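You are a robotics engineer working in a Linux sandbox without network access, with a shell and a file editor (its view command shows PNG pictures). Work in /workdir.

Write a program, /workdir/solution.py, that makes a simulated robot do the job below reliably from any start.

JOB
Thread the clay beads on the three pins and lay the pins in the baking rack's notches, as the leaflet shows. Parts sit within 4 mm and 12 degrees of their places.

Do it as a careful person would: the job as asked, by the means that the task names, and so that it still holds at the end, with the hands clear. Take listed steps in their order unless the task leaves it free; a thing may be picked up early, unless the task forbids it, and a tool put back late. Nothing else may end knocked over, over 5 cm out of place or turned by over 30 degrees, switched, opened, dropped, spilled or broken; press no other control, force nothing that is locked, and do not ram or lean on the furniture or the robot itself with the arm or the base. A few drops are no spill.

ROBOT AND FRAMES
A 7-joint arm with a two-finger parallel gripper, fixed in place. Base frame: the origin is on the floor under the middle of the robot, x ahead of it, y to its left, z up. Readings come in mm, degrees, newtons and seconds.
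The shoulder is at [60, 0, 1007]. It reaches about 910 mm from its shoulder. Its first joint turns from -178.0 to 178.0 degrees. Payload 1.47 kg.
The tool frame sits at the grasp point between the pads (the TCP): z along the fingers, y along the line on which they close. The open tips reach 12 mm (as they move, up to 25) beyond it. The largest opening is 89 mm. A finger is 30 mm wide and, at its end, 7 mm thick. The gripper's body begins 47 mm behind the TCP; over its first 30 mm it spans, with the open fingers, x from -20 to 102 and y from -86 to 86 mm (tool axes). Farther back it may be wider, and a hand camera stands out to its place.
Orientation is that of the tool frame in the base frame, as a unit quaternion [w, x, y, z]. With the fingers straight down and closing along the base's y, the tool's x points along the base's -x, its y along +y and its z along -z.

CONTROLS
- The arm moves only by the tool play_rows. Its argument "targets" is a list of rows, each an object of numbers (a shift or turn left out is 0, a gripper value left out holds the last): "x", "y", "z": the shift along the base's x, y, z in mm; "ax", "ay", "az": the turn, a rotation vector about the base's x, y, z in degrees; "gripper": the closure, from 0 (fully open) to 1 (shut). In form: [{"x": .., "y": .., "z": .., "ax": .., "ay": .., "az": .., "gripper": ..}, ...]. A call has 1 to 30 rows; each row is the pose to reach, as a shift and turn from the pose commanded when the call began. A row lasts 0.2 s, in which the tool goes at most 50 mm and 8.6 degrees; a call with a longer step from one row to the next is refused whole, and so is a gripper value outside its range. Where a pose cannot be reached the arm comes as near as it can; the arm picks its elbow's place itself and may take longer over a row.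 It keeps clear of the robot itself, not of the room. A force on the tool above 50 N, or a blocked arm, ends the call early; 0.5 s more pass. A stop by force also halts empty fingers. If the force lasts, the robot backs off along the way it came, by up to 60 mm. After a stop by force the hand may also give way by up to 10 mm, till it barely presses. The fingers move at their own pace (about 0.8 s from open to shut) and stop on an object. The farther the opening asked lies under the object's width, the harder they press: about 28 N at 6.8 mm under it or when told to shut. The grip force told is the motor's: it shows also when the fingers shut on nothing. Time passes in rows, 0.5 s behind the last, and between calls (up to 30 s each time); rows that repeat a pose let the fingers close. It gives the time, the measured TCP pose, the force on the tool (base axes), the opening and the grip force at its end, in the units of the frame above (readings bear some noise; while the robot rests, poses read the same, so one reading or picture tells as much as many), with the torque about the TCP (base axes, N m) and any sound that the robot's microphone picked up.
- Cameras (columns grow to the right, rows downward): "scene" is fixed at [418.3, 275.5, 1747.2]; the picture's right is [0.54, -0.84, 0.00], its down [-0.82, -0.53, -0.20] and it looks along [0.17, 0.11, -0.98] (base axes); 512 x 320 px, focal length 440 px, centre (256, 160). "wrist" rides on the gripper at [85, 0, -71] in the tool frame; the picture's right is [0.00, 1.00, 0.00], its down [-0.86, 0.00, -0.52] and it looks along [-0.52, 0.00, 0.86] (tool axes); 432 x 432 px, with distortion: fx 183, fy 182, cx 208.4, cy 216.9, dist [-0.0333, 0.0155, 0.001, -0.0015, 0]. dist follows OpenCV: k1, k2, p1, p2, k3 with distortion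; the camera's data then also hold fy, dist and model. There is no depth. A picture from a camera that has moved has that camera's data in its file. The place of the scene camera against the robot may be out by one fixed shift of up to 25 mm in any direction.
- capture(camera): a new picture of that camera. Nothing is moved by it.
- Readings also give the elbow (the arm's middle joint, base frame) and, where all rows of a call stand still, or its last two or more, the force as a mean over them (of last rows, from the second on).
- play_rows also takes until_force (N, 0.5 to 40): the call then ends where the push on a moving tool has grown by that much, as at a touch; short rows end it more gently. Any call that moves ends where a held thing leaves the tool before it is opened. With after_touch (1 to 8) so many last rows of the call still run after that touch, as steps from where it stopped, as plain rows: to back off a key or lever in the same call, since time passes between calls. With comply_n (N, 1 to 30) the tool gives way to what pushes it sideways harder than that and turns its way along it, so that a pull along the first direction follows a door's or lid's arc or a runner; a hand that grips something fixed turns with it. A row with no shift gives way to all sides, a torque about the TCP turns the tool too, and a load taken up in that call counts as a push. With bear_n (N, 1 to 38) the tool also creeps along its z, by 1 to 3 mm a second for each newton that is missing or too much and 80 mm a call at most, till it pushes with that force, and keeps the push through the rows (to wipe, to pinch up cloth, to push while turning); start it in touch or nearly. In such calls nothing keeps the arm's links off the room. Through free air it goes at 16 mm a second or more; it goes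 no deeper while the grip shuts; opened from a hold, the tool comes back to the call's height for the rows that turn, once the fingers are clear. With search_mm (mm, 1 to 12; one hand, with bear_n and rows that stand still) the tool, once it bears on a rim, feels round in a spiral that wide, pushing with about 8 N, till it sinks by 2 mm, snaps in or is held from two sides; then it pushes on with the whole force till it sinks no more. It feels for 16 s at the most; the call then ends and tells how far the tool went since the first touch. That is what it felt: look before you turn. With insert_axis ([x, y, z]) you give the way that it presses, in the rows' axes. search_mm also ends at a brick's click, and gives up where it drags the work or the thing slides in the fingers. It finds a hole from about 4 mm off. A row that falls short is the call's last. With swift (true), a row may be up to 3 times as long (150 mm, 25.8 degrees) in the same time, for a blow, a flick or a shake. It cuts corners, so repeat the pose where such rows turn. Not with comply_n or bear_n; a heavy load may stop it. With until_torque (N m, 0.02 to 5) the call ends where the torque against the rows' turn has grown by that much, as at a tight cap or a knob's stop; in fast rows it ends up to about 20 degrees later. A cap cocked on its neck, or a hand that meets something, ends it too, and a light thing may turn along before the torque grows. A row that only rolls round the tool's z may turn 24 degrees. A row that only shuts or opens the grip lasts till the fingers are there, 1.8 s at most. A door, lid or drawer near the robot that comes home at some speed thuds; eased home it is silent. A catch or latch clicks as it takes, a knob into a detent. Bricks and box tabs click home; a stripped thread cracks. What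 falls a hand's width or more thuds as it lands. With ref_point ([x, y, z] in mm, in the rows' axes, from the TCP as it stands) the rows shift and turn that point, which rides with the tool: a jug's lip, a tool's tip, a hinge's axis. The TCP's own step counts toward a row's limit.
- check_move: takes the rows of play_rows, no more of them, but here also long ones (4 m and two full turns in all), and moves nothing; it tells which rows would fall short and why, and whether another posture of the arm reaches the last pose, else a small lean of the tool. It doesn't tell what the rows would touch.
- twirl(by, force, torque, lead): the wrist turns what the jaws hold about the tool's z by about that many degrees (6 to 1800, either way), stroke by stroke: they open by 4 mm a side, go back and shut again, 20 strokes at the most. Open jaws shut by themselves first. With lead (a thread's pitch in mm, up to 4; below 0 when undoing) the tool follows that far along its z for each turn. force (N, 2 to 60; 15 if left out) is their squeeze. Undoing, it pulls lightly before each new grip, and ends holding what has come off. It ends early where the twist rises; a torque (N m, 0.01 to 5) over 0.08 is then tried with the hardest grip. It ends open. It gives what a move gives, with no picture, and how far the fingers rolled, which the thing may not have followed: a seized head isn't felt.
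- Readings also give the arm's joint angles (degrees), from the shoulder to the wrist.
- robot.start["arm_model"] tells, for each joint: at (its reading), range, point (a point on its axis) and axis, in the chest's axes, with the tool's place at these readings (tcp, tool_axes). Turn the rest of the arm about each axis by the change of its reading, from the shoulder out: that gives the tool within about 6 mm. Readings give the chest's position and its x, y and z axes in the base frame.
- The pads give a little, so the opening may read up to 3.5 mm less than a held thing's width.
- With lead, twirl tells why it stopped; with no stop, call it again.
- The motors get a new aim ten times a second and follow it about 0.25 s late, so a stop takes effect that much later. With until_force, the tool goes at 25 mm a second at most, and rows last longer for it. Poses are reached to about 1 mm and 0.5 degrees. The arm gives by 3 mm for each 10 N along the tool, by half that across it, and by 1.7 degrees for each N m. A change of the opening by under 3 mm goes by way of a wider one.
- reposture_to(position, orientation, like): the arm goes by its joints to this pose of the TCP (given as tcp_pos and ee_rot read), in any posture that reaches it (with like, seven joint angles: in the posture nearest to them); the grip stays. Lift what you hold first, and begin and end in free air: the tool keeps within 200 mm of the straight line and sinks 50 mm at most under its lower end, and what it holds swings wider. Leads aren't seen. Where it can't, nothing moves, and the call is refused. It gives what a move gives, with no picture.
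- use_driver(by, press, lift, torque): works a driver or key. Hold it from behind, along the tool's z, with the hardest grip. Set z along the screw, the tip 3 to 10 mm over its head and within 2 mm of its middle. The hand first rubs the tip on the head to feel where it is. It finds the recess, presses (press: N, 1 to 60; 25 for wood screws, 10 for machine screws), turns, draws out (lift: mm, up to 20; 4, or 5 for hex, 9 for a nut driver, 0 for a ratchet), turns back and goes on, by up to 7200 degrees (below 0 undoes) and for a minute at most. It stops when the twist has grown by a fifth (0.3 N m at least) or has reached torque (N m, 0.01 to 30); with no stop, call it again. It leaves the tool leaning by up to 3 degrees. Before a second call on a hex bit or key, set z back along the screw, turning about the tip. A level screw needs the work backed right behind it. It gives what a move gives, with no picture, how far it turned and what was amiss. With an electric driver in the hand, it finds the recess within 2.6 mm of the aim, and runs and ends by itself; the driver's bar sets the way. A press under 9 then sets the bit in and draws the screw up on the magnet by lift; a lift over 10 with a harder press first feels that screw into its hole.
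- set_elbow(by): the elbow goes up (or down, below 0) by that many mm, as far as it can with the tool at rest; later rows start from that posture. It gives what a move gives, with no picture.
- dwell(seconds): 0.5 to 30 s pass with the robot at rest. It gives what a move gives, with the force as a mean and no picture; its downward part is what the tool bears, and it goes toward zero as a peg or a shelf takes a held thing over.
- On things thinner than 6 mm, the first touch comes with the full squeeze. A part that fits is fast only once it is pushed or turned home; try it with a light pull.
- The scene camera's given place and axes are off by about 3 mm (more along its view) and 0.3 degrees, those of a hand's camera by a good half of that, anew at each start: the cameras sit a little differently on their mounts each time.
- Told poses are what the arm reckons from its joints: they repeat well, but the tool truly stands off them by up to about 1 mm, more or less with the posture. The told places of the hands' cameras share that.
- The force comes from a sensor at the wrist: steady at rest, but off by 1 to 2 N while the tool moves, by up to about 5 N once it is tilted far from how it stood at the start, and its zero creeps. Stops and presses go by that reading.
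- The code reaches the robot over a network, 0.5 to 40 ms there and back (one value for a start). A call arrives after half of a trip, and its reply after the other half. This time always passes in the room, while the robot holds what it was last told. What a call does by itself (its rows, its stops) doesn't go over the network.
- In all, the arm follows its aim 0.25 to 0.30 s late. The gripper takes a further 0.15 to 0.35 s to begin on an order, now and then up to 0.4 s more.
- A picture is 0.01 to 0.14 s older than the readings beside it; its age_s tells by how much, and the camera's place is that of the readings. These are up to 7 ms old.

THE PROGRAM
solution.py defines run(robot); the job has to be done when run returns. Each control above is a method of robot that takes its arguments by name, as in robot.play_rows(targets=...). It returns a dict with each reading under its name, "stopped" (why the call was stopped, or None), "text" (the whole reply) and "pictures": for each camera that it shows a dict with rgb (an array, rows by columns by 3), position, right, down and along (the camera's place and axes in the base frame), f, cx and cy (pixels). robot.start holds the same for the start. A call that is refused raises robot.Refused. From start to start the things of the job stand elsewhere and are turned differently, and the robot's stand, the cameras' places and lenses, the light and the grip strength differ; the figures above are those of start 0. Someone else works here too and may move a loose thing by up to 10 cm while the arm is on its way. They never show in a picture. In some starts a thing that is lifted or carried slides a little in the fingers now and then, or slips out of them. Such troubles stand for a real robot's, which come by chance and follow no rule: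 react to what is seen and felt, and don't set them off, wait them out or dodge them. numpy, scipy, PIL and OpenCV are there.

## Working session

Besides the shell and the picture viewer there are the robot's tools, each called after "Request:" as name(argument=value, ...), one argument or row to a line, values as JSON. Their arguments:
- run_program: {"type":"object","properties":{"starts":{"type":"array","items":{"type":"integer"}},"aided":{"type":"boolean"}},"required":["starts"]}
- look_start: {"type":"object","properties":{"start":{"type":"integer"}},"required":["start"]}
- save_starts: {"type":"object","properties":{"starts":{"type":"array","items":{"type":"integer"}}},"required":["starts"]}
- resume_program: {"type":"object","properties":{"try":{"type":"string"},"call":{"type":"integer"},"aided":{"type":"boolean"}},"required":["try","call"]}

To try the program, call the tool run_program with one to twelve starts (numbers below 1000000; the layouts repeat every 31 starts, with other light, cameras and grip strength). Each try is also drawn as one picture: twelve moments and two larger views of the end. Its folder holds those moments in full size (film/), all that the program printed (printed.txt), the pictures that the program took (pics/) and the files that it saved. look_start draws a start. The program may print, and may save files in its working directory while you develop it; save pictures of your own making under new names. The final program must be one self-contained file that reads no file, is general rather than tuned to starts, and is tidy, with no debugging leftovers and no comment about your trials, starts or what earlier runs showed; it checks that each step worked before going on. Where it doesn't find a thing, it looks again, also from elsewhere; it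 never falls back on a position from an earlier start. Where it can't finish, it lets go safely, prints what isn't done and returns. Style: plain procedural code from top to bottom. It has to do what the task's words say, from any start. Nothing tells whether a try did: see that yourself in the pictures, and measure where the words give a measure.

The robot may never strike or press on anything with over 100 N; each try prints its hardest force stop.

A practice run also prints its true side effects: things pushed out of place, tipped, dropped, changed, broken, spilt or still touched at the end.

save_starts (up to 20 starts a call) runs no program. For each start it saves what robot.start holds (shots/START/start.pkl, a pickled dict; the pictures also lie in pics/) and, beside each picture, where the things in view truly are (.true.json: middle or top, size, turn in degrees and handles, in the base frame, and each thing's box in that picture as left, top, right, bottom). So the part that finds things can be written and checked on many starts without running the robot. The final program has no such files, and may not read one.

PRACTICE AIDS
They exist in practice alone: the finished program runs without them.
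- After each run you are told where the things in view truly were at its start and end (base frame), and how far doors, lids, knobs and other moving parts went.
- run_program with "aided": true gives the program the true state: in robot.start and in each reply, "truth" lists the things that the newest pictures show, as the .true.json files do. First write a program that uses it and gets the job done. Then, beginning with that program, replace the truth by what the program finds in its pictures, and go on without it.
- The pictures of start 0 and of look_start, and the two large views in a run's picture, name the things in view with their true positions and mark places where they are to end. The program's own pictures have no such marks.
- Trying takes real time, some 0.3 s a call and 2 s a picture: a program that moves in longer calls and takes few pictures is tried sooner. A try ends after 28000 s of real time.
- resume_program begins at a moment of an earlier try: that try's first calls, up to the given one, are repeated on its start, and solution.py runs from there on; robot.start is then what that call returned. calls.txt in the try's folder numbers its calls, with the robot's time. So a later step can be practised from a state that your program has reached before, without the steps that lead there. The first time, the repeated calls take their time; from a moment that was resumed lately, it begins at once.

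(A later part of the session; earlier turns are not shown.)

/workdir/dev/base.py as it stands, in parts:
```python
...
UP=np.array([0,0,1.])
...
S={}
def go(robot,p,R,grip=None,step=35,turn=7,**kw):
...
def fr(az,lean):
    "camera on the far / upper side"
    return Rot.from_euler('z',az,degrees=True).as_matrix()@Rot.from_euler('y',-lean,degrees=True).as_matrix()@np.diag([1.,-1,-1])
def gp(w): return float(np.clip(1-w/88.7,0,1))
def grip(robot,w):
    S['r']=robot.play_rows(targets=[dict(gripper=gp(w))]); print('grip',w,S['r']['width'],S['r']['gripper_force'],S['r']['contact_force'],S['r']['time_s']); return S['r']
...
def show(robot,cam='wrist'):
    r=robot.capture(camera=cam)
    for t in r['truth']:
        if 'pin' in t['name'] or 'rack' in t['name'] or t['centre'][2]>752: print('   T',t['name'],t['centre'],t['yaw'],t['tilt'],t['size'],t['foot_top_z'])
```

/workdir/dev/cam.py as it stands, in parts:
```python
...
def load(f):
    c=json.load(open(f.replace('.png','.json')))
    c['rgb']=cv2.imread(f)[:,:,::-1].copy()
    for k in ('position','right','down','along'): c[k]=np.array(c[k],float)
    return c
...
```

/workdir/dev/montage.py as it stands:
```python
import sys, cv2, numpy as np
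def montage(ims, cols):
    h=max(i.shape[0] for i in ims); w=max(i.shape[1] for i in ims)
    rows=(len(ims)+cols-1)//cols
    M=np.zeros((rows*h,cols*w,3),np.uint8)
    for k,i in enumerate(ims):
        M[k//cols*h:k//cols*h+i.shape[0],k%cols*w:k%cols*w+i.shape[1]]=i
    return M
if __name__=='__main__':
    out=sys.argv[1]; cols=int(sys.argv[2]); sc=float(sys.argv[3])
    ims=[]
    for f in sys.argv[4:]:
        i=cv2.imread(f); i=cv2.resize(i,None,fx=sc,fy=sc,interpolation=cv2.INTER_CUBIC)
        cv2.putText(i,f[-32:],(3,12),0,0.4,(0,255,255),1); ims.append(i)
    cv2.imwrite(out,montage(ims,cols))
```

View /workdir/view/a.png

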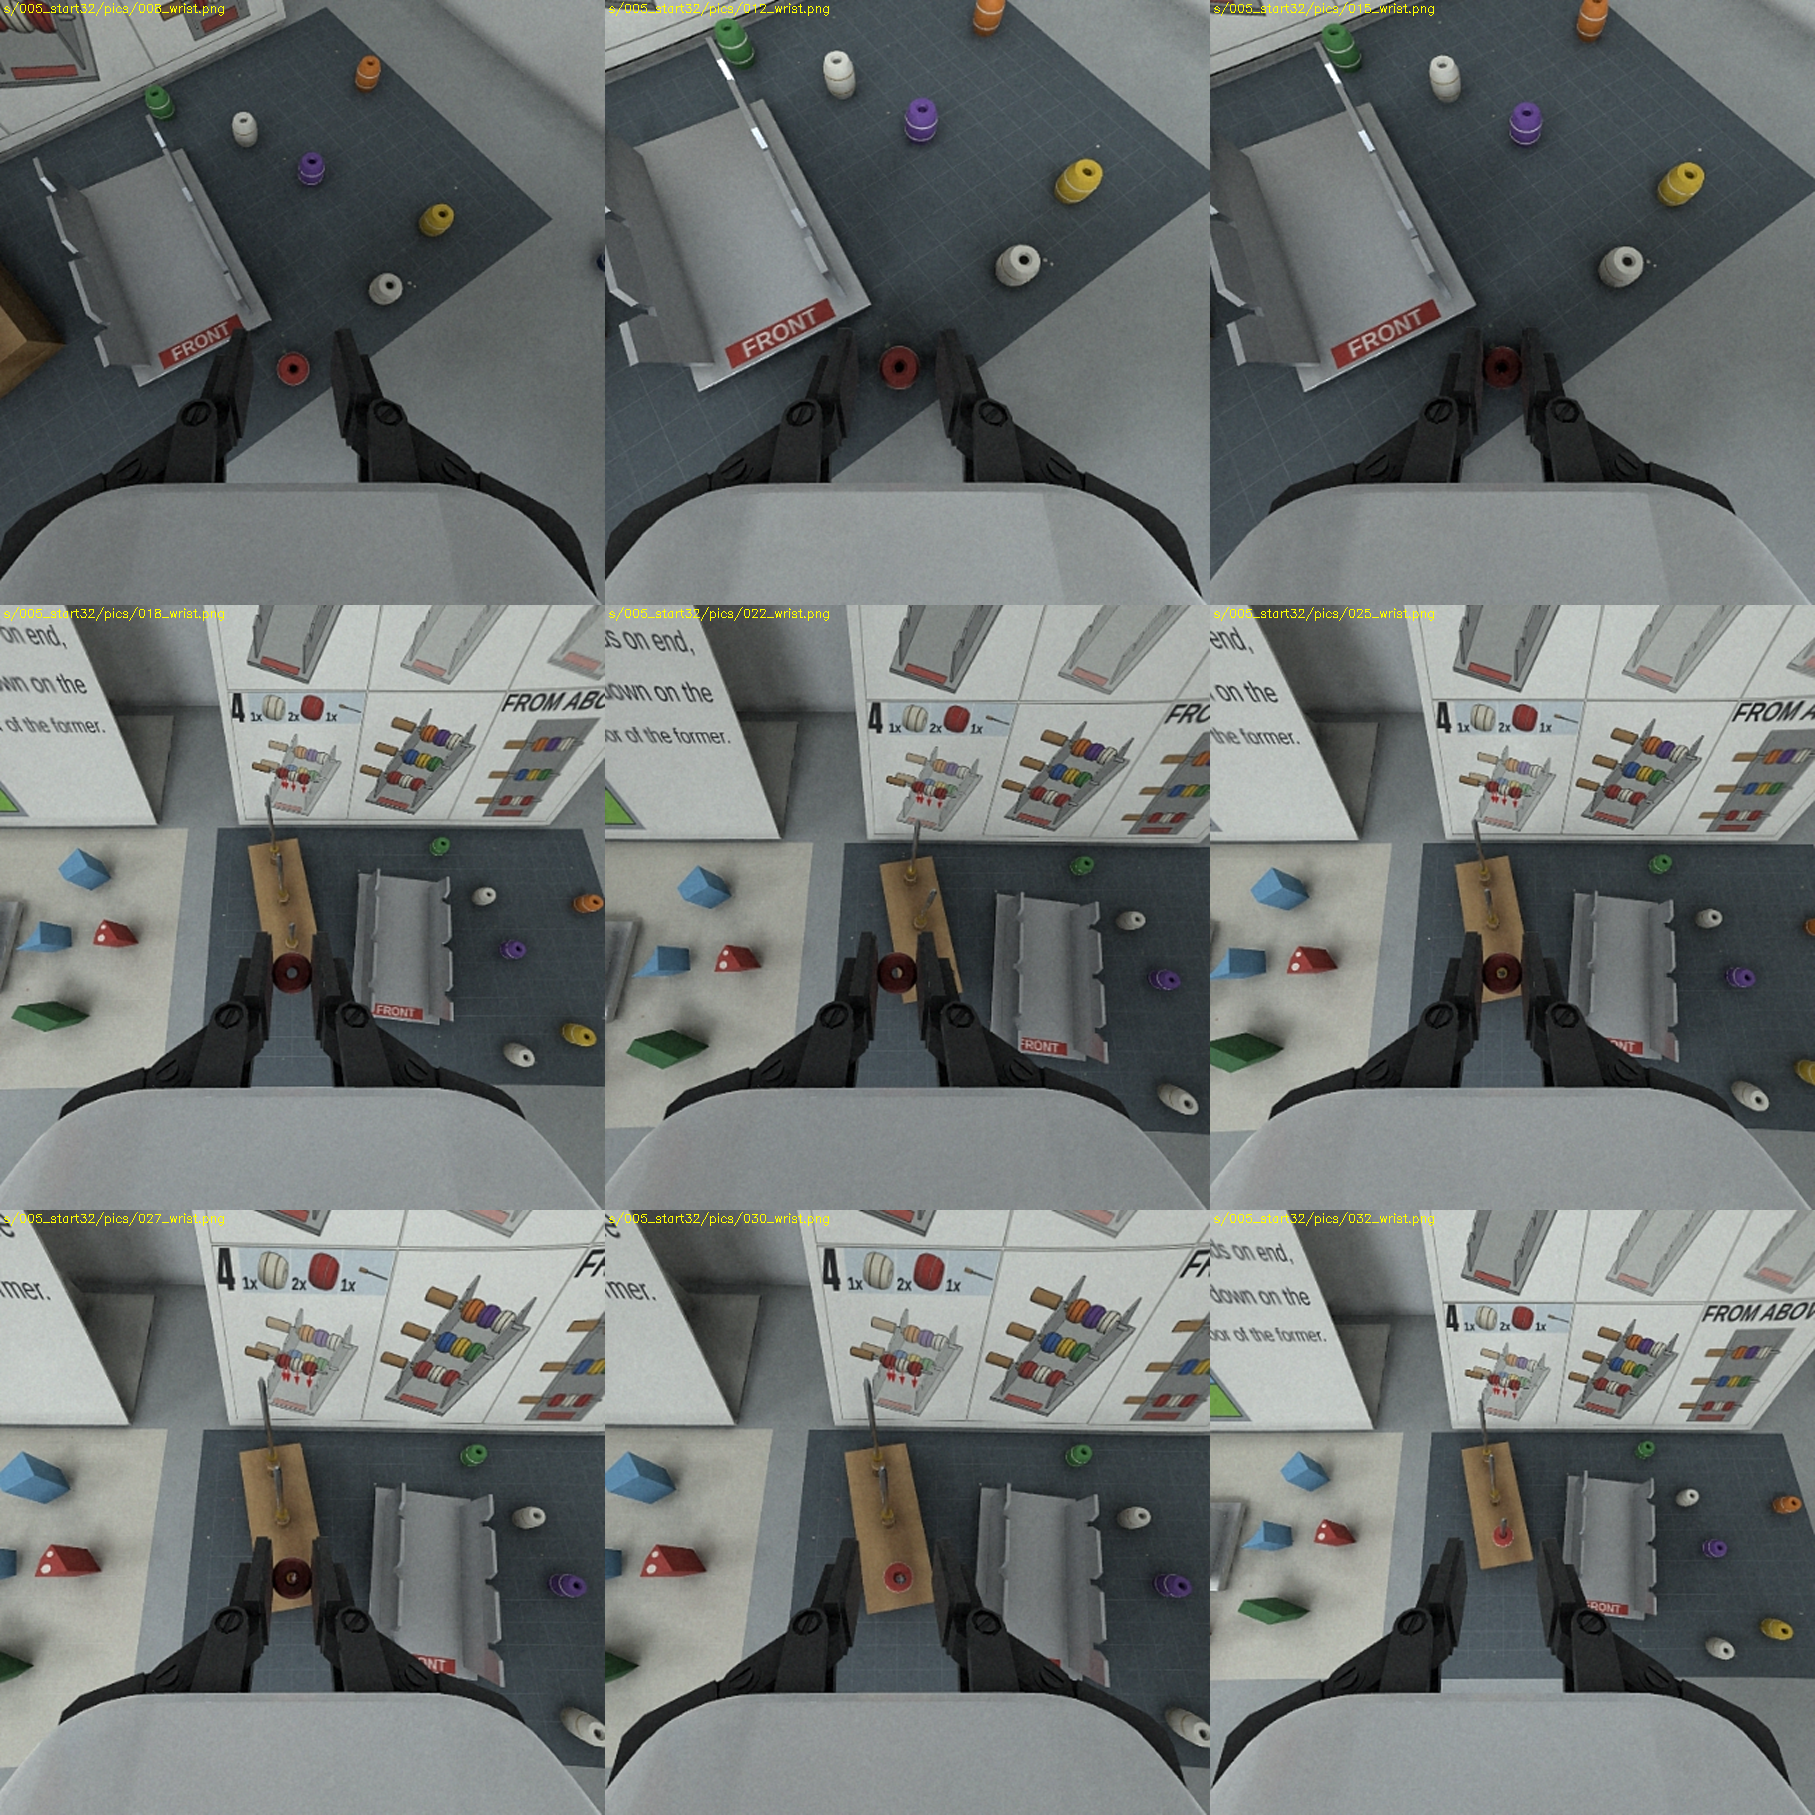

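```bash
cd /workdir; cat > dev/kin.py <<'E'
import numpy as np,pickle
from scipy.spatial.transform import Rotation as Rot
def zero_model(m):
    P=np.array(m['point'],float);A=np.array(m['axis'],float);t=np.array(m['tcp'],float);X=np.array(m['tool_axes'],float).T
    for i in range(7):
        R=Rot.from_rotvec(-A[i]/np.linalg.norm(A[i])*m['at'][i],degrees=True).as_matrix()
        P[i+1:]=(P[i+1:]-P[i])@R.T+P[i];A[i+1:]=A[i+1:]@R.T;t=R@(t-P[i])+P[i];X=R@X
    return P,A,t,X
if __name__=='__main__':
    np.set_printoptions(precision=2,suppress=True)
    for s in (0,1,32):
        d=pickle.load(open(f'shots/{s}/start.pkl','rb'));print(*zero_model(d['arm_model']),sep='\n')
    for s in range(40):
        d=pickle.load(open(f'shots/{s}/start.pkl','rb'));w=d['pictures']['wrist'];print(s,d['joint angles'],d['ee_rot'],w['f'],w['fy'],w['cx'],w['cy'],w['dist'],w['rgb'].shape)
E
python3 dev/kin.py
cat dev/base.py > solution.py; cat >> solution.py <<'E'
def quat(R):
    x,y,z,w=Rot.from_matrix(R).as_quat(); return [float(v) for v in (w,x,y,z)]
def rep(robot,p,R,like):
    S['r']=robot.reposture_to(position=[float(v) for v in p],orientation=quat(R),like=like); print('REP',S['r']['text']); return S['r']
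def run(robot):
    S['r']=robot.start
    go(robot,[550,-250,1000],fr(-20,45))
    rep(robot,[550,-300,1000],fr(-25,45),[-30,0,0,100,0,30,0])
    go(robot,[730,-425,900],fr(-10,60))
    go(robot,[765,-425,800],fr(-5,60),step=20,until_force=5); robot.capture(camera='wrist')
    go(robot,[765,-400,810],fr(-5,60)); robot.capture(camera='wrist')
    go(robot,[730,-425,900],fr(-10,60))
    go(robot,[540,-200,960],fr(-10,60))
    R=fr(0,80)
    tip=np.array([617.5,-144,886.])
    G=np.array([-15+0,0,17])   # where the wire crosses the finger's lower edge
    tcp=tip-UP*14-R@G
    go(robot,tcp+[-50,0,30],R,grip=gp(30)); show(robot)
    go(robot,tcp,R,step=10,until_force=3); show(robot)
    grip(robot,0); show(robot)
    print(robot.dwell(seconds=1)['text'])
    go(robot,tcp+[0,0,30],R,step=10); show(robot)
    print(robot.dwell(seconds=1)['text'])
    go(robot,tcp+[-40,-60,80],R); show(robot)
    a=np.radians(-97); ex=np.array([np.cos(a),np.sin(a),0]); ey=np.array([-np.sin(a),np.cos(a),0]); o=np.array([619,-270,740.])
    A=np.array([[1.,0,0],[0,1,0],[0,0,1]]).T       # approach, side, pin
    Bm=np.array([-UP,np.cross(ex,-UP),ex]).T
    R2=Bm@A.T@R
    q=o+ey*50+ex*(54+1.5-14)+UP*34-R2@G
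    go(robot,q+UP*180,R2,turn=5); show(robot); show(robot,'scene')
    print(robot.dwell(seconds=5)['text']); show(robot)
    go(robot,q+UP*25,R2); show(robot)
    go(robot,q,R2,step=5,until_force=2); show(robot)
    grip(robot,20); show(robot)
    go(robot,q+UP*80,R2); show(robot)
    R3=fr(-7,30)
    go(robot,o+UP*90,R3); show(robot)
E
```

```text
[[ 60.     0.     0.  ]
 [ 60.     0.     0.  ]
 [ 59.97  -0.05 292.98]
 [112.36  -0.   293.  ]
 [ 34.92   0.03 635.55]
 [ 34.92   0.03 635.55]
 [-41.05   0.1  732.51]]
[[ 0.  0.  1.]
 [ 0.  1.  0.]
 [ 0. -0.  1.]
 [-0.  1. -0.]
 [ 0.  0.  1.]
 [ 0.  1. -0.]
 [ 0.  0.  1.]]
[-41.11   0.11 882.31]
[[-1. -0.  0.]
 [-0. -1.  0.]
 [ 0.  0.  1.]]
[[ 60.     0.     0.  ]
 [ 60.     0.     0.  ]
 [ 59.99   0.05 293.01]
 [112.48  -0.   292.95]
 [ 34.91  -0.01 635.43]
 [ 34.91  -0.01 635.43]
 [-41.11  -0.01 732.43]]
[[ 0.  0.  1.]
 [ 0.  1.  0.]
 [-0. -0.  1.]
 [ 0.  1. -0.]
 [ 0. -0.  1.]
 [ 0.  1. -0.]
 [ 0.  0.  1.]]
[-41.12   0.02 882.23]
[[-1.  0.  0.]
 [-0. -1.  0.]
 [ 0.  0.  1.]]
[[ 60.     0.     0.  ]
 [ 60.     0.     0.  ]
 [ 60.03  -0.04 293.02]
 [112.49  -0.07 293.  ]
 [ 34.92  -0.03 635.46]
 [ 34.92  -0.03 635.46]
 [-41.12   0.   732.53]]
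[[ 0.  0.  1.]
 [ 0.  1.  0.]
 [-0. -0.  1.]
 [ 0.  1.  0.]
 [-0. -0.  1.]
 [ 0.  1.  0.]
 [-0. -0.  1.]]
[-41.16   0.08 882.33]
[[-1.  0. -0.]
 [-0. -1. -0.]
 [-0. -0.  1.]]
0 [84.2, 60.6, -117.9, 119.9, 51.1, 96.4, 134.8] [0.001, 0.001, 1.0, 0.004] 183.0 182.0 208.4 216.9 [-0.03  0.02  0.   -0.    0.  ] (432, 432, 3)
1 [-70.2, 0.4, -1.3, 107.9, 0.0, 71.7, 108.4] [0.0, -0.001, 1.0, 0.0] 183.0 182.0 208.4 216.9 [-0.03  0.02  0.   -0.    0.  ] (432, 432, 3)
2 [73.3, -34.1, -39.7, 127.0, -21.3, 81.2, -137.8] [0.0, 0.0, 1.0, 0.0] 183.0 182.0 208.4 216.9 [-0.03  0.02  0.   -0.    0.  ] (432, 432, 3)
3 [97.4, -26.8, -64.5, 112.5, -24.3, 80.6, -140.3] [0.0, 0.0, 1.0, 0.0] 183.0 182.0 208.4 216.9 [-0.03  0.02  0.   -0.    0.  ] (432, 432, 3)
4 [52.3, -40.6, -39.0, 126.4, -24.0, 87.5, -158.2] [-0.001, 0.0, 1.0, 0.001] 183.0 182.0 208.4 216.9 [-0.03  0.02  0.   -0.    0.  ] (432, 432, 3)
5 [-104.5, -44.6, 62.6, 119.4, 38.7, 86.1, 126.3] [0.001, -0.001, 1.0, 0.0] 183.0 182.0 208.4 216.9 [-0.03  0.02  0.   -0.    0.  ] (432, 432, 3)
6 [-99.1, -50.4, 64.4, 122.3, 44.1, 86.6, 130.6] [0.0, -0.001, 1.0, 0.0] 183.0 182.0 208.4 216.9 [-0.03  0.02  0.   -0.    0.  ] (432, 432, 3)
7 [87.1, -38.3, -65.9, 121.6, -35.3, 78.7, -145.4] [0.0, 0.0, 1.0, 0.0] 183.0 182.0 208.4 216.9 [-0.03  0.02  0.   -0.    0.  ] (432, 432, 3)
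8 [64.5, -36.9, -35.1, 125.6, -20.3, 86.2, -143.4] [0.0, 0.0, 1.0, 0.0] 183.0 182.0 208.4 216.9 [-0.03  0.02  0.   -0.    0.  ] (432, 432, 3)
9 [36.9, -4.9, 0.1, 110.6, 0.0, 74.3, -143.0] [0.0, 0.0, 1.0, 0.0] 183.0 182.0 208.4 216.9 [-0.03  0.02  0.   -0.    0.  ] (432, 432, 3)
10 [-43.5, -14.7, 17.4, 117.0, 4.5, 77.2, 152.4] [0.0, 0.0, 1.0, 0.0] 183.0 182.0 208.4 216.9 [-0.03  0.02  0.   -0.    0.  ] (432, 432, 3)
11 [82.7, -41.2, -64.4, 115.6, -36.6, 86.0, -152.0] [0.001, -0.001, 1.0, -0.001] 183.0 182.0 208.4 216.9 [-0.03  0.02  0.   -0.    0.  ] (432, 432, 3)
12 [91.8, -40.4, -59.3, 115.3, -33.9, 88.5, -139.2] [0.0, 0.0, 1.0, 0.0] 183.0 182.0 208.4 216.9 [-0.03  0.02  0.   -0.    0.  ] (432, 432, 3)
13 [-73.7, -6.8, 0.0, 115.9, 0.0, 71.0, 106.3] [0.0, 0.0, 1.0, 0.0] 183.0 182.0 208.4 216.9 [-0.03  0.02  0.   -0.    0.  ] (432, 432, 3)
14 [-42.7, -1.4, 0.1, 105.8, 0.0, 75.6, 137.3] [0.0, 0.0, 1.0, 0.0] 183.0 182.0 208.4 216.9 [-0.03  0.02  0.   -0.    0.  ] (432, 432, 3)
15 [-35.8, 1.1, -2.5, 101.6, 0.0, 77.3, 141.7] [0.0, 0.0, 1.0, -0.001] 183.0 182.0 208.4 216.9 [-0.03  0.02  0.   -0.    0.  ] (432, 432, 3)
16 [-52.3, -16.4, 0.1, 127.3, 0.0, 69.1, 127.9] [0.0, 0.0, 1.0, 0.0] 183.0 182.0 208.4 216.9 [-0.03  0.02  0.   -0.    0.  ] (432, 432, 3)
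17 [90.7, -56.1, -68.1, 118.5, -50.5, 90.2, -144.1] [0.002, -0.002, 1.0, 0.0] 183.0 182.0 208.4 216.9 [-0.03  0.02  0.   -0.    0.  ] (432, 432, 3)
18 [68.4, -35.5, -33.6, 124.6, -18.8, 86.3, -138.8] [0.0, -0.001, 1.0, 0.0] 183.0 182.0 208.4 216.9 [-0.03  0.02  0.   -0.    0.  ] (432, 432, 3)
19 [94.3, -39.6, -59.7, 116.5, -33.4, 86.7, -136.4] [0.0, 0.001, 1.0, 0.0] 183.0 182.0 208.4 216.9 [-0.03  0.02  0.   -0.    0.  ] (432, 432, 3)
20 [73.8, -49.3, -45.4, 126.4, -32.7, 92.3, -141.4] [0.001, -0.002, 1.0, 0.0] 183.0 182.0 208.4 216.9 [-0.03  0.02  0.   -0.    0.  ] (432, 432, 3)
21 [-48.4, -20.9, 0.2, 132.8, 0.2, 68.0, 131.7] [0.001, -0.001, 1.0, 0.0] 183.0 182.0 208.4 216.9 [-0.03  0.02  0.   -0.    0.  ] (432, 432, 3)
22 [-95.5, -44.0, 59.1, 112.0, 36.6, 93.6, 137.3] [0.0, -0.001, 1.0, 0.0] 183.0 182.0 208.4 216.9 [-0.03  0.02  0.   -0.    0.  ] (432, 432, 3)
23 [90.3, -45.0, -62.4, 120.8, -38.9, 85.4, -139.5] [0.0, 0.0, 1.0, 0.0] 183.0 182.0 208.4 216.9 [-0.03  0.02  0.   -0.    0.  ] (432, 432, 3)
24 [-101.9, -43.4, 62.2, 119.3, 37.6, 85.7, 128.8] [0.0, 0.0, 1.0, 0.001] 183.0 182.0 208.4 216.9 [-0.03  0.02  0.   -0.    0.  ] (432, 432, 3)
25 [-38.2, -7.1, 2.0, 112.0, 0.2, 75.1, 143.6] [0.0, -0.001, 1.0, 0.0] 183.0 182.0 208.4 216.9 [-0.03  0.02  0.   -0.    0.  ] (432, 432, 3)
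26 [-65.4, -12.6, -1.1, 124.8, -0.2, 68.0, 113.3] [0.0, -0.002, 1.0, 0.002] 183.0 182.0 208.4 216.9 [-0.03  0.02  0.   -0.    0.  ] (432, 432, 3)
27 [-95.6, -44.4, 60.0, 115.0, 37.3, 90.9, 136.1] [0.0, -0.001, 1.0, 0.0] 183.0 182.0 208.4 216.9 [-0.03  0.02  0.   -0.    0.  ] (432, 432, 3)
28 [78.4, -44.4, -58.6, 114.4, -36.8, 92.1, -152.7] [0.001, 0.0, 1.0, 0.0] 183.0 182.0 208.4 216.9 [-0.03  0.02  0.   -0.    0.  ] (432, 432, 3)
29 [-54.1, 0.8, -0.4, 99.8, 0.0, 79.4, 125.5] [0.0, 0.0, 1.0, 0.0] 183.0 182.0 208.4 216.9 [-0.03  0.02  0.   -0.    0.  ] (432, 432, 3)
30 [93.3, -40.4, -59.8, 116.6, -34.1, 87.2, -137.4] [0.0, 0.0, 1.0, -0.001] 183.0 182.0 208.4 216.9 [-0.03  0.02  0.   -0.    0.  ] (432, 432, 3)
31 [33.7, 1.7, 4.4, 108.0, -0.2, 70.3, -141.8] [0.0, 0.0, 1.0, -0.001] 183.0 182.0 208.4 216.9 [-0.03  0.02  0.   -0.    0.  ] (432, 432, 3)
32 [96.6, -39.3, -62.0, 121.2, -34.3, 81.6, -133.1] [0.0, 0.0, 1.0, 0.001] 183.0 182.0 208.4 216.9 [-0.03  0.02  0.   -0.    0.  ] (432, 432, 3)
33 [-53.5, -39.3, -0.3, 136.3, -0.4, 82.9, 126.0] [-0.001, -0.003, 1.0, -0.002] 183.0 182.0 208.4 216.9 [-0.03  0.02  0.   -0.    0.  ] (432, 432, 3)
34 [-92.7, -49.4, 45.3, 122.1, 32.9, 96.1, 124.6] [0.0, 0.0, 1.0, 0.0] 183.0 182.0 208.4 216.9 [-0.03  0.02  0.   -0.    0.  ] (432, 432, 3)
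35 [-72.4, -2.8, -0.2, 101.8, 0.0, 81.0, 107.3] [0.0, 0.0, 1.0, 0.0] 183.0 182.0 208.4 216.9 [-0.03  0.02  0.   -0.    0.  ] (432, 432, 3)
36 [-59.2, -21.9, -1.8, 127.2, -0.7, 74.7, 119.3] [0.0, -0.001, 1.0, 0.0] 183.0 182.0 208.4 216.9 [-0.03  0.02  0.   -0.    0.  ] (432, 432, 3)
37 [-67.0, -20.9, 0.4, 133.6, 0.2, 67.3, 113.3] [0.0, 0.0, 1.0, 0.0] 183.0 182.0 208.4 216.9 [-0.03  0.02  0.   -0.    0.  ] (432, 432, 3)
38 [33.8, -0.2, 0.3, 111.1, 0.0, 69.1, -145.9] [0.0, -0.001, 1.0, 0.0] 183.0 182.0 208.4 216.9 [-0.03  0.02  0.   -0.    0.  ] (432, 432, 3)
39 [-64.2, -19.1, -0.9, 130.9, -0.3, 68.2, 115.1] [0.0, 0.0, 1.0, 0.0] 183.0 182.0 208.4 216.9 [-0.03  0.02  0.   -0.    0.  ] (432, 432, 3)
```

Request:
resume_program(
  try="runs/005_start32",
  call=74,
  aided=true,
)

```text
start 32: the program ran to its end; ended at 123 s after 36 calls; force stops 0; side effects: none; picture: runs/006_start32/film.png
truly, at the start (base frame, mm): steel baking rack middle [619.0, -270.0, 763.0], turned -97.0 degrees; baking pin middle [617.0, -144.0, 818.0], turned -80.0 degrees; red clay bead middle [492.0, -302.0, 750.0], turned -164.0 degrees; white clay bead middle [677.0, -382.0, 750.0], turned 3.0 degrees; red clay bead middle [378.0, -309.0, 750.0], turned 95.0 degrees; baking pin middle [667.0, -135.0, 818.0], turned -80.0 degrees; blue clay bead middle [416.0, -548.0, 750.0], turned -122.0 degrees; yellow clay bead middle [520.0, -455.0, 750.0], turned -159.0 degrees; green clay bead middle [744.0, -336.0, 750.0], turned -97.0 degrees; baking pin middle [716.0, -126.0, 818.0], turned -80.0 degrees; orange clay bead middle [667.0, -508.0, 750.0], turned 27.0 degrees; purple clay bead middle [611.0, -403.0, 750.0], turned 48.0 degrees; white clay bead middle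 [500.0, -387.0, 750.0], turned 2.0 degrees; dark green clay log middle [541.0, 109.0, 760.0], turned -110.0 degrees; small red clay log middle [513.0, 208.0, 760.0], turned -35.0 degrees; cream clay log middle [513.0, 281.0, 760.0], turned -120.0 degrees
truly, at the end (base frame, mm): steel baking rack middle [619.0, -270.0, 763.0], turned -97.0 degrees; baking pin middle [669.0, -267.0, 774.0], turned 173.0 degrees; red clay bead middle [670.0, -258.0, 773.0], turned 173.0 degrees; white clay bead middle [677.0, -382.0, 750.0], turned 3.0 degrees; baking pin middle [666.0, -135.0, 818.0], turned -80.0 degrees; blue clay bead middle [416.0, -548.0, 750.0], turned -122.0 degrees; yellow clay bead middle [666.0, -298.0, 773.0], turned 173.0 degrees; green clay bead middle [744.0, -336.0, 750.0], turned -97.0 degrees; baking pin middle [716.0, -126.0, 818.0], turned -80.0 degrees; orange clay bead middle [667.0, -508.0, 750.0], turned 27.0 degrees; purple clay bead middle [611.0, -403.0, 750.0], turned 48.0 degrees; white clay bead middle [668.0, -278.0, 773.0], turned -7.0 degrees; drilled pin block middle [667.0, -135.0, 754.0], turned -80.0 degrees; bead leaflet middle [876.0, -285.0, 873.0], turned -90.0 degrees; medium red clay log middle [625.0, 58.0, 760.0], turned 40.0 degrees; large blue clay log middle [708.0, 108.0, 760.0], turned -55.0 degrees
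, -278.0, 773.0] -7.0 90 [21.0, 20.0, 20.0] [759.0, 787.0]
   T drilled pin block [667.0, -135.0, 754.0] -80.0 0 [60.0, 150.0, 28.0] [740.0, 768.0]
   T bead leaflet [876.0, -285.0, 873.0] -90.0 0 [420.0, 193.0, 265.0] [740.0, 1005.0]
   T medium red clay log [625.0, 58.0, 760.0] 40.0 0 [28.0, 23.0, 40.0] [740.0, 780.0]
   T large blue clay log [708.0, 108.0, 760.0] -55.0 0 [29.0, 29.0, 40.0] [740.0, 780.0]
go [ 661.4 -334.9  868.1] err [-0.6  0.5 -0.4] [-0.2 -0.  -0. ] None [-22.4, 61.1, -25.6, 42.3, 30.9, 85.4, 56.3] [0.1, 0.2, -0.2] 20.0 119.8
   T steel baking rack [619.0, -270.0, 763.0] -97.0 0 [100.0, 170.0, 46.0] [740.0, 786.0]
   T baking pin [669.0, -267.0, 774.0] 173.0 90 [12.0, 12.0, 136.0] [767.0, 781.0]
   T red clay bead [670.0, -258.0, 773.0] 173.0 90 [21.0, 20.0, 20.0] [759.0, 787.0]
   T baking pin [666.0, -135.0, 818.0] -80.0 0 [12.0, 12.0, 136.0] [750.0, 886.0]
   T yellow clay bead [666.0, -298.0, 773.0] 173.0 90 [21.0, 20.0, 20.0] [763.0, 783.0]
   T baking pin [716.0, -126.0, 818.0] -80.0 0 [12.0, 12.0, 136.0] [750.0, 886.0]
   T white clay bead [668.0, -278.0, 773.0] -7.0 90 [21.0, 20.0, 20.0] [759.0, 787.0]
   T bead leaflet [876.0, -285.0, 873.0] -90.0 0 [420.0, 193.0, 265.0] [740.0, 1005.0]
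   T drilled pin block [667.0, -135.0, 754.0] -80.0 0 [60.0, 150.0, 28.0] [740.0, 768.0]
   T medium red clay log [625.0, 58.0, 760.0] 40.0 0 [28.0, 23.0, 40.0] [740.0, 780.0]
go [ 619. -270.  830.] err [ 0.2 -0.2  0.3] [-0.4  0.3  0. ] None [-28.5, 26.5, 4.0, 115.9, 37.1, 11.4, -53.3] [-0.1, 0.0, -0.1] 20.0 123.3
   T steel baking rack [619.0, -270.0, 763.0] -97.0 0 [100.0, 170.0, 46.0] [740.0, 786.0]
   T baking pin [669.0, -267.0, 774.0] 173.0 90 [12.0, 12.0, 136.0] [767.0, 781.0]
   T red clay bead [670.0, -258.0, 773.0] 173.0 90 [21.0, 20.0, 20.0] [759.0, 787.0]
   T baking pin [666.0, -135.0, 818.0] -80.0 0 [12.0, 12.0, 136.0] [750.0, 886.0]
   T yellow clay bead [666.0, -298.0, 773.0] 173.0 90 [21.0, 20.0, 20.0] [763.0, 783.0]
   T baking pin [716.0, -126.0, 818.0] -80.0 0 [12.0, 12.0, 136.0] [750.0, 886.0]
   T white clay bead [668.0, -278.0, 773.0] -7.0 90 [21.0, 20.0, 20.0] [759.0, 787.0]
   T drilled pin block [667.0, -135.0, 754.0] -80.0 0 [60.0, 150.0, 28.0] [740.0, 768.0]
   T bead leaflet [876.0, -285.0, 873.0] -90.0 0 [420.0, 193.0, 265.0] [740.0, 1005.0]
   T medium red clay log [625.0, 58.0, 760.0] 40.0 0 [28.0, 23.0, 40.0] [740.0, 780.0]
   T large blue clay log [708.0, 108.0, 760.0] -55.0 0 [29.0, 29.0, 40.0] [740.0, 780.0]
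```

```bash
cd /workdir; grep -vE "log|leaflet|block|rack|pin \[(666|667|716)|chest|bead \[.*(829|849)" runs/006_start32/printed.txt | cut -c1-200; ls runs/006_start32/pics/*.png | tr '\n' ' '; python3 dev/montage.py view/a.png 4 1.1 $(ls runs/006_start32/pics/*wrist.png | tail -14)
```

```text
go [ 550 -250 1000] err [-0.1  0.9 -0.7] [-0.   0.1 -0.3] None [133.5, -6.9, -166.2, 107.6, -160.3, -22.8, 151.7] [0.5, 0.3, 0.1] 36.5 72.0
REP time_s: 77.3
tcp_pos: [550.3, -299.6, 999.9]
ee_rot: [0.082, 0.901, -0.201, 0.375]
contact_force: [0.3, 0.3, 0.0]
wrist_torque: [-0.02, 0.0, -0.04]
width: 36.5
gripper_force: 0.1
joint angles: [9.0, -1.6, -37.4, 133.3, 30.4, 3.4, -33.2]
elbow: [97.8, -25.9, 1300.9]
go [ 730 -425  900] err [-0.3 -0.3  0.5] [-0.2  0.3  0.1] None [-22.2, 48.2, -17.6, 77.1, 102.6, 27.9, -104.6] [-0.4, 0.5, 0.3] 36.5 79.3
go [ 765 -425  800] err [-0.1 -0.4 -0.1] [ 0.2 -0.1 -0.2] None [-25.8, 66.1, -14.9, 60.6, 105.5, 31.1, -108.7] [0.5, -0.1, 0.3] 36.5 84.1
go [ 765 -400  810] err [-0.1  0.5  0.1] [-0.1  0.1  0.2] None [-23.7, 61.4, -13.7, 66.8, 107.5, 29.4, -112.1] [-0.1, 0.4, -0.1] 36.5 85.2
go [ 730 -425  900] err [ 0.1  0.1 -1.7] [-0.1 -0.1  0. ] None [-23.3, 48.2, -15.9, 77.1, 102.8, 27.3, -105.7] [-0.4, 0.5, -0.2] 36.5 87.2
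go [ 540 -200  960] err [ 0.3 -1.1  2. ] [-0.1 -0.2 -0.1] None [-9.8, -6.0, -12.1, 136.7, 136.8, 13.9, -144.7] [-0.1, 0.2, -0.2] 36.5 90.3
go [ 553.4 -144.   919.7] err [ 0.1  0.6 -0.5] [0.1 0.4 0.1] None [-12.3, 1.3, -12.9, 150.0, 148.7, 54.2, -165.0] [0.0, 0.4, 0.1] 30.4 92.4
   T baking pin [617.0, -144.0, 818.0] -80.0 0 [12.0, 12.0, 136.0] [750.0, 886.0]
   T red clay bead [618.0, -144.0, 809.0] -134.0 0 [21.0, 20.0, 20.0] [799.0, 819.0]
go [ 603.4 -144.   889.7] err [-0.4  0.8 -0.3] [ 0.3 -0.2  0.2] None [-10.9, 13.7, -11.4, 140.9, 153.4, 57.7, -165.9] [-0.2, 0.6, -0.2] 30.4 95.3
   T baking pin [617.0, -144.0, 818.0] -80.0 0 [12.0, 12.0, 136.0] [750.0, 886.0]
   T red clay bead [618.0, -144.0, 809.0] -134.0 0 [21.0, 20.0, 20.0] [799.0, 819.0]
grip 0 3.5 25.2 [0.6, -0.3, -0.2] 96.7
   T baking pin [617.0, -144.0, 818.0] -80.0 0 [12.0, 12.0, 136.0] [750.0, 886.0]
   T red clay bead [618.0, -144.0, 809.0] -134.0 0 [21.0, 20.0, 20.0] [799.0, 819.0]
time_s: 98.3
tcp_pos: [602.8, -143.4, 889.2]
ee_rot: [0.001, 0.764, 0.002, 0.645]
contact_force: [0.3, -0.2, -0.1]
mean force: [0.32, -0.16, -0.09]
wrist_torque: [-0.08, -0.07, -0.08]
width: 3.5
gripper_force: 25.4
joint angles: [-10.8, 13.8, -11.4, 141.1, 153.6, 58.1, -166.6]
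elbow: [175.9, -33.1, 1279.0]
go [ 603.4 -144.   919.7] err [-0.3 -0.3  0.2] [ 0.2 -0.1  0.1] None [-10.4, 8.6, -11.5, 140.8, 151.9, 52.7, -164.1] [0.1, 0.5, -0.6] 3.5 99.7
   T baking pin [617.0, -144.0, 849.0] -79.0 0 [12.0, 12.0, 136.0] [781.0, 917.0]
   T red clay bead [618.0, -144.0, 840.0] -133.0 0 [21.0, 20.0, 20.0] [830.0, 850.0]
   T yellow clay bead [617.0, -144.0, 880.0] -106.0 0 [21.0, 20.0, 20.0] [870.0, 890.0]
   T white clay bead [618.0, -144.0, 860.0] 28.0 0 [21.0, 20.0, 20.0] [850.0, 870.0]
time_s: 101.2
tcp_pos: [603.2, -144.3, 919.9]
ee_rot: [-0.002, 0.765, -0.001, 0.643]
contact_force: [0.1, 0.3, -0.5]
mean force: [0.08, 0.4, -0.54]
wrist_torque: [-0.01, -0.08, -0.06]
width: 3.5
gripper_force: 25.4
joint angles: [-10.4, 8.6, -11.5, 140.8, 151.9, 52.7, -164.1]
elbow: [150.9, -27.2, 1288.9]
go [ 563.4 -204.   969.7] err [ 1.  -0.3 -0.1] [-0.1  0.4 -0.1] None [-15.4, -0.9, -16.4, 142.2, 136.2, 48.4, -154.3] [0.1, 0.4, -0.8] 3.5 102.4
   T baking pin [578.0, -204.0, 898.0] -79.0 1 [12.0, 12.0, 136.0] [830.0, 966.0]
   T red clay bead [579.0, -204.0, 889.0] -133.0 1 [21.0, 20.0, 20.0] [879.0, 900.0]
   T yellow clay bead [578.0, -204.0, 929.0] -106.0 1 [21.0, 20.0, 20.0] [919.0, 940.0]
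   T white clay bead [579.0, -204.0, 909.0] 27.0 1 [21.0, 20.0, 20.0] [899.0, 920.0]
go [ 661.4 -334.9  968.1] err [-3.3  4.4 -0.3] [-2.2 -2.   2. ] None [-25.1, 59.6, -27.1, 28.0, 31.1, 97.3, 58.2] [0.1, 0.2, -0.7] 3.5 108.0
   T baking pin [665.0, -263.0, 948.0] 175.0 88 [12.0, 12.0, 136.0] [939.0, 958.0]
   T red clay bead [665.0, -254.0, 947.0] 173.0 88 [21.0, 20.0, 20.0] [933.0, 962.0]
   T yellow clay bead [662.0, -294.0, 949.0] 175.0 88 [21.0, 20.0, 20.0] [938.0, 959.0]
   T white clay bead [663.0, -274.0, 948.0] -9.0 88 [21.0, 20.0, 20.0] [934.0, 962.0]
   T baking pin [665.0, -263.0, 948.0] 175.0 88 [12.0, 12.0, 136.0] [939.0, 958.0]
   T red clay bead [665.0, -254.0, 947.0] 173.0 88 [21.0, 20.0, 20.0] [933.0, 962.0]
   T yellow clay bead [662.0, -294.0, 949.0] 175.0 88 [21.0, 20.0, 20.0] [938.0, 959.0]
   T white clay bead [663.0, -274.0, 948.0] -9.0 88 [21.0, 20.0, 20.0] [934.0, 962.0]
time_s: 113.7
tcp_pos: [658.3, -330.6, 968.0]
ee_rot: [0.064, -0.675, 0.734, 0.033]
contact_force: [0.1, -0.1, -0.5]
mean force: [0.1, 0.13, -0.54]
wrist_torque: [-0.02, 0.02, -0.01]
width: 3.5
gripper_force: 25.9
joint angles: [-25.0, 59.5, -27.1, 28.2, 31.1, 97.2, 58.1]
elbow: [300.0, -138.1, 1115.1]
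   T baking pin [665.0, -263.0, 949.0] 175.0 88 [12.0, 12.0, 136.0] [939.0, 958.0]
   T red clay bead [666.0, -254.0, 947.0] 173.0 88 [21.0, 20.0, 20.0] [933.0, 962.0]
   T yellow clay bead [662.0, -294.0, 949.0] 175.0 88 [21.0, 20.0, 20.0] [939.0, 959.0]
   T white clay bead [664.0, -274.0, 948.0] -9.0 88 [21.0, 20.0, 20.0] [934.0, 962.0]
go [ 661.4 -334.9  813.1] err [-0.3 -0.5  0.1] [-0.1  0.1  0. ] None [-20.9, 63.3, -26.0, 47.8, 32.5, 78.7, 54.1] [0.2, 0.2, -0.7] 3.5 115.4
   T baking pin [669.0, -267.0, 796.0] 173.0 90 [12.0, 12.0, 136.0] [788.0, 803.0]
   T red clay bead [670.0, -258.0, 795.0] 173.0 90 [21.0, 20.0, 20.0] [781.0, 809.0]
   T yellow clay bead [665.0, -298.0, 795.0] 173.0 90 [21.0, 20.0, 20.0] [785.0, 806.0]
   T white clay bead [667.0, -278.0, 795.0] -8.0 90 [21.0, 20.0, 20.0] [782.0, 809.0]
go [ 661.4 -334.9  788.1] err [-0.1 -0.2  7.6] [-0.1  0.1  0. ] stopped in row 6: the force on the tool changed by as much as was asked; the commanded pose now lies on the row's line, as far along as 
   T baking pin [669.0, -267.0, 779.0] 173.0 90 [12.0, 12.0, 136.0] [771.0, 786.0]
   T red clay bead [670.0, -258.0, 778.0] 173.0 90 [21.0, 20.0, 20.0] [764.0, 792.0]
   T yellow clay bead [665.0, -297.0, 778.0] 173.0 90 [21.0, 20.0, 20.0] [768.0, 788.0]
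   T white clay bead [668.0, -278.0, 778.0] -8.0 90 [21.0, 20.0, 20.0] [764.0, 791.0]
grip 20 20.0 0.2 [0.1, 0.4, -0.3] 118.4
   T baking pin [669.0, -267.0, 774.0] 173.0 90 [12.0, 12.0, 136.0] [767.0, 781.0]
   T red clay bead [670.0, -258.0, 773.0] 173.0 90 [21.0, 20.0, 20.0] [759.0, 787.0]
   T yellow clay bead [666.0, -298.0, 773.0] 173.0 90 [21.0, 20.0, 20.0] [763.0, 783.0]
   T white clay bead [668.0, -278.0, 773.0] -7.0 90 [21.0, 20.0, 20.0] [759.0, 787.0]
go [ 661.4 -334.9  868.1] err [-0.6  0.5 -0.4] [-0.2 -0.  -0. ] None [-22.4, 61.1, -25.6, 42.3, 30.9, 85.4, 56.3] [0.1, 0.2, -0.2] 20.0 119.8
   T baking pin [669.0, -267.0, 774.0] 173.0 90 [12.0, 12.0, 136.0] [767.0, 781.0]
   T red clay bead [670.0, -258.0, 773.0] 173.0 90 [21.0, 20.0, 20.0] [759.0, 787.0]
   T yellow clay bead [666.0, -298.0, 773.0] 173.0 90 [21.0, 20.0, 20.0] [763.0, 783.0]
   T white clay bead [668.0, -278.0, 773.0] -7.0 90 [21.0, 20.0, 20.0] [759.0, 787.0]
go [ 619. -270.  830.] err [ 0.2 -0.2  0.3] [-0.4  0.3  0. ] None [-28.5, 26.5, 4.0, 115.9, 37.1, 11.4, -53.3] [-0.1, 0.0, -0.1] 20.0 123.3
   T baking pin [669.0, -267.0, 774.0] 173.0 90 [12.0, 12.0, 136.0] [767.0, 781.0]
   T red clay bead [670.0, -258.0, 773.0] 173.0 90 [21.0, 20.0, 20.0] [759.0, 787.0]
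   T yellow clay bead [666.0, -298.0, 773.0] 173.0 90 [21.0, 20.0, 20.0] [763.0, 783.0]
   T white clay bead [668.0, -278.0, 773.0] -7.0 90 [21.0, 20.0, 20.0] [759.0, 787.0]
runs/006_start32/pics/094_wrist.png runs/006_start32/pics/096_wrist.png runs/006_start32/pics/101_wrist.png runs/006_start32/pics/104_wrist.png runs/006_start32/pics/106_wrist.png runs/006_start32/pics/109_wrist.png runs/006_start32/pics/113_wrist.png runs/006_start32/pics/116_wrist.png runs/006_start32/pics/117_scene.png runs/006_start32/pics/119_wrist.png runs/006_start32/pics/122_wrist.png runs/006_start32/pics/124_wrist.png runs/006_start32/pics/126_wrist.png runs/006_start32/pics/128_wrist.png runs/006_start32/pics/131_wrist.png 
```

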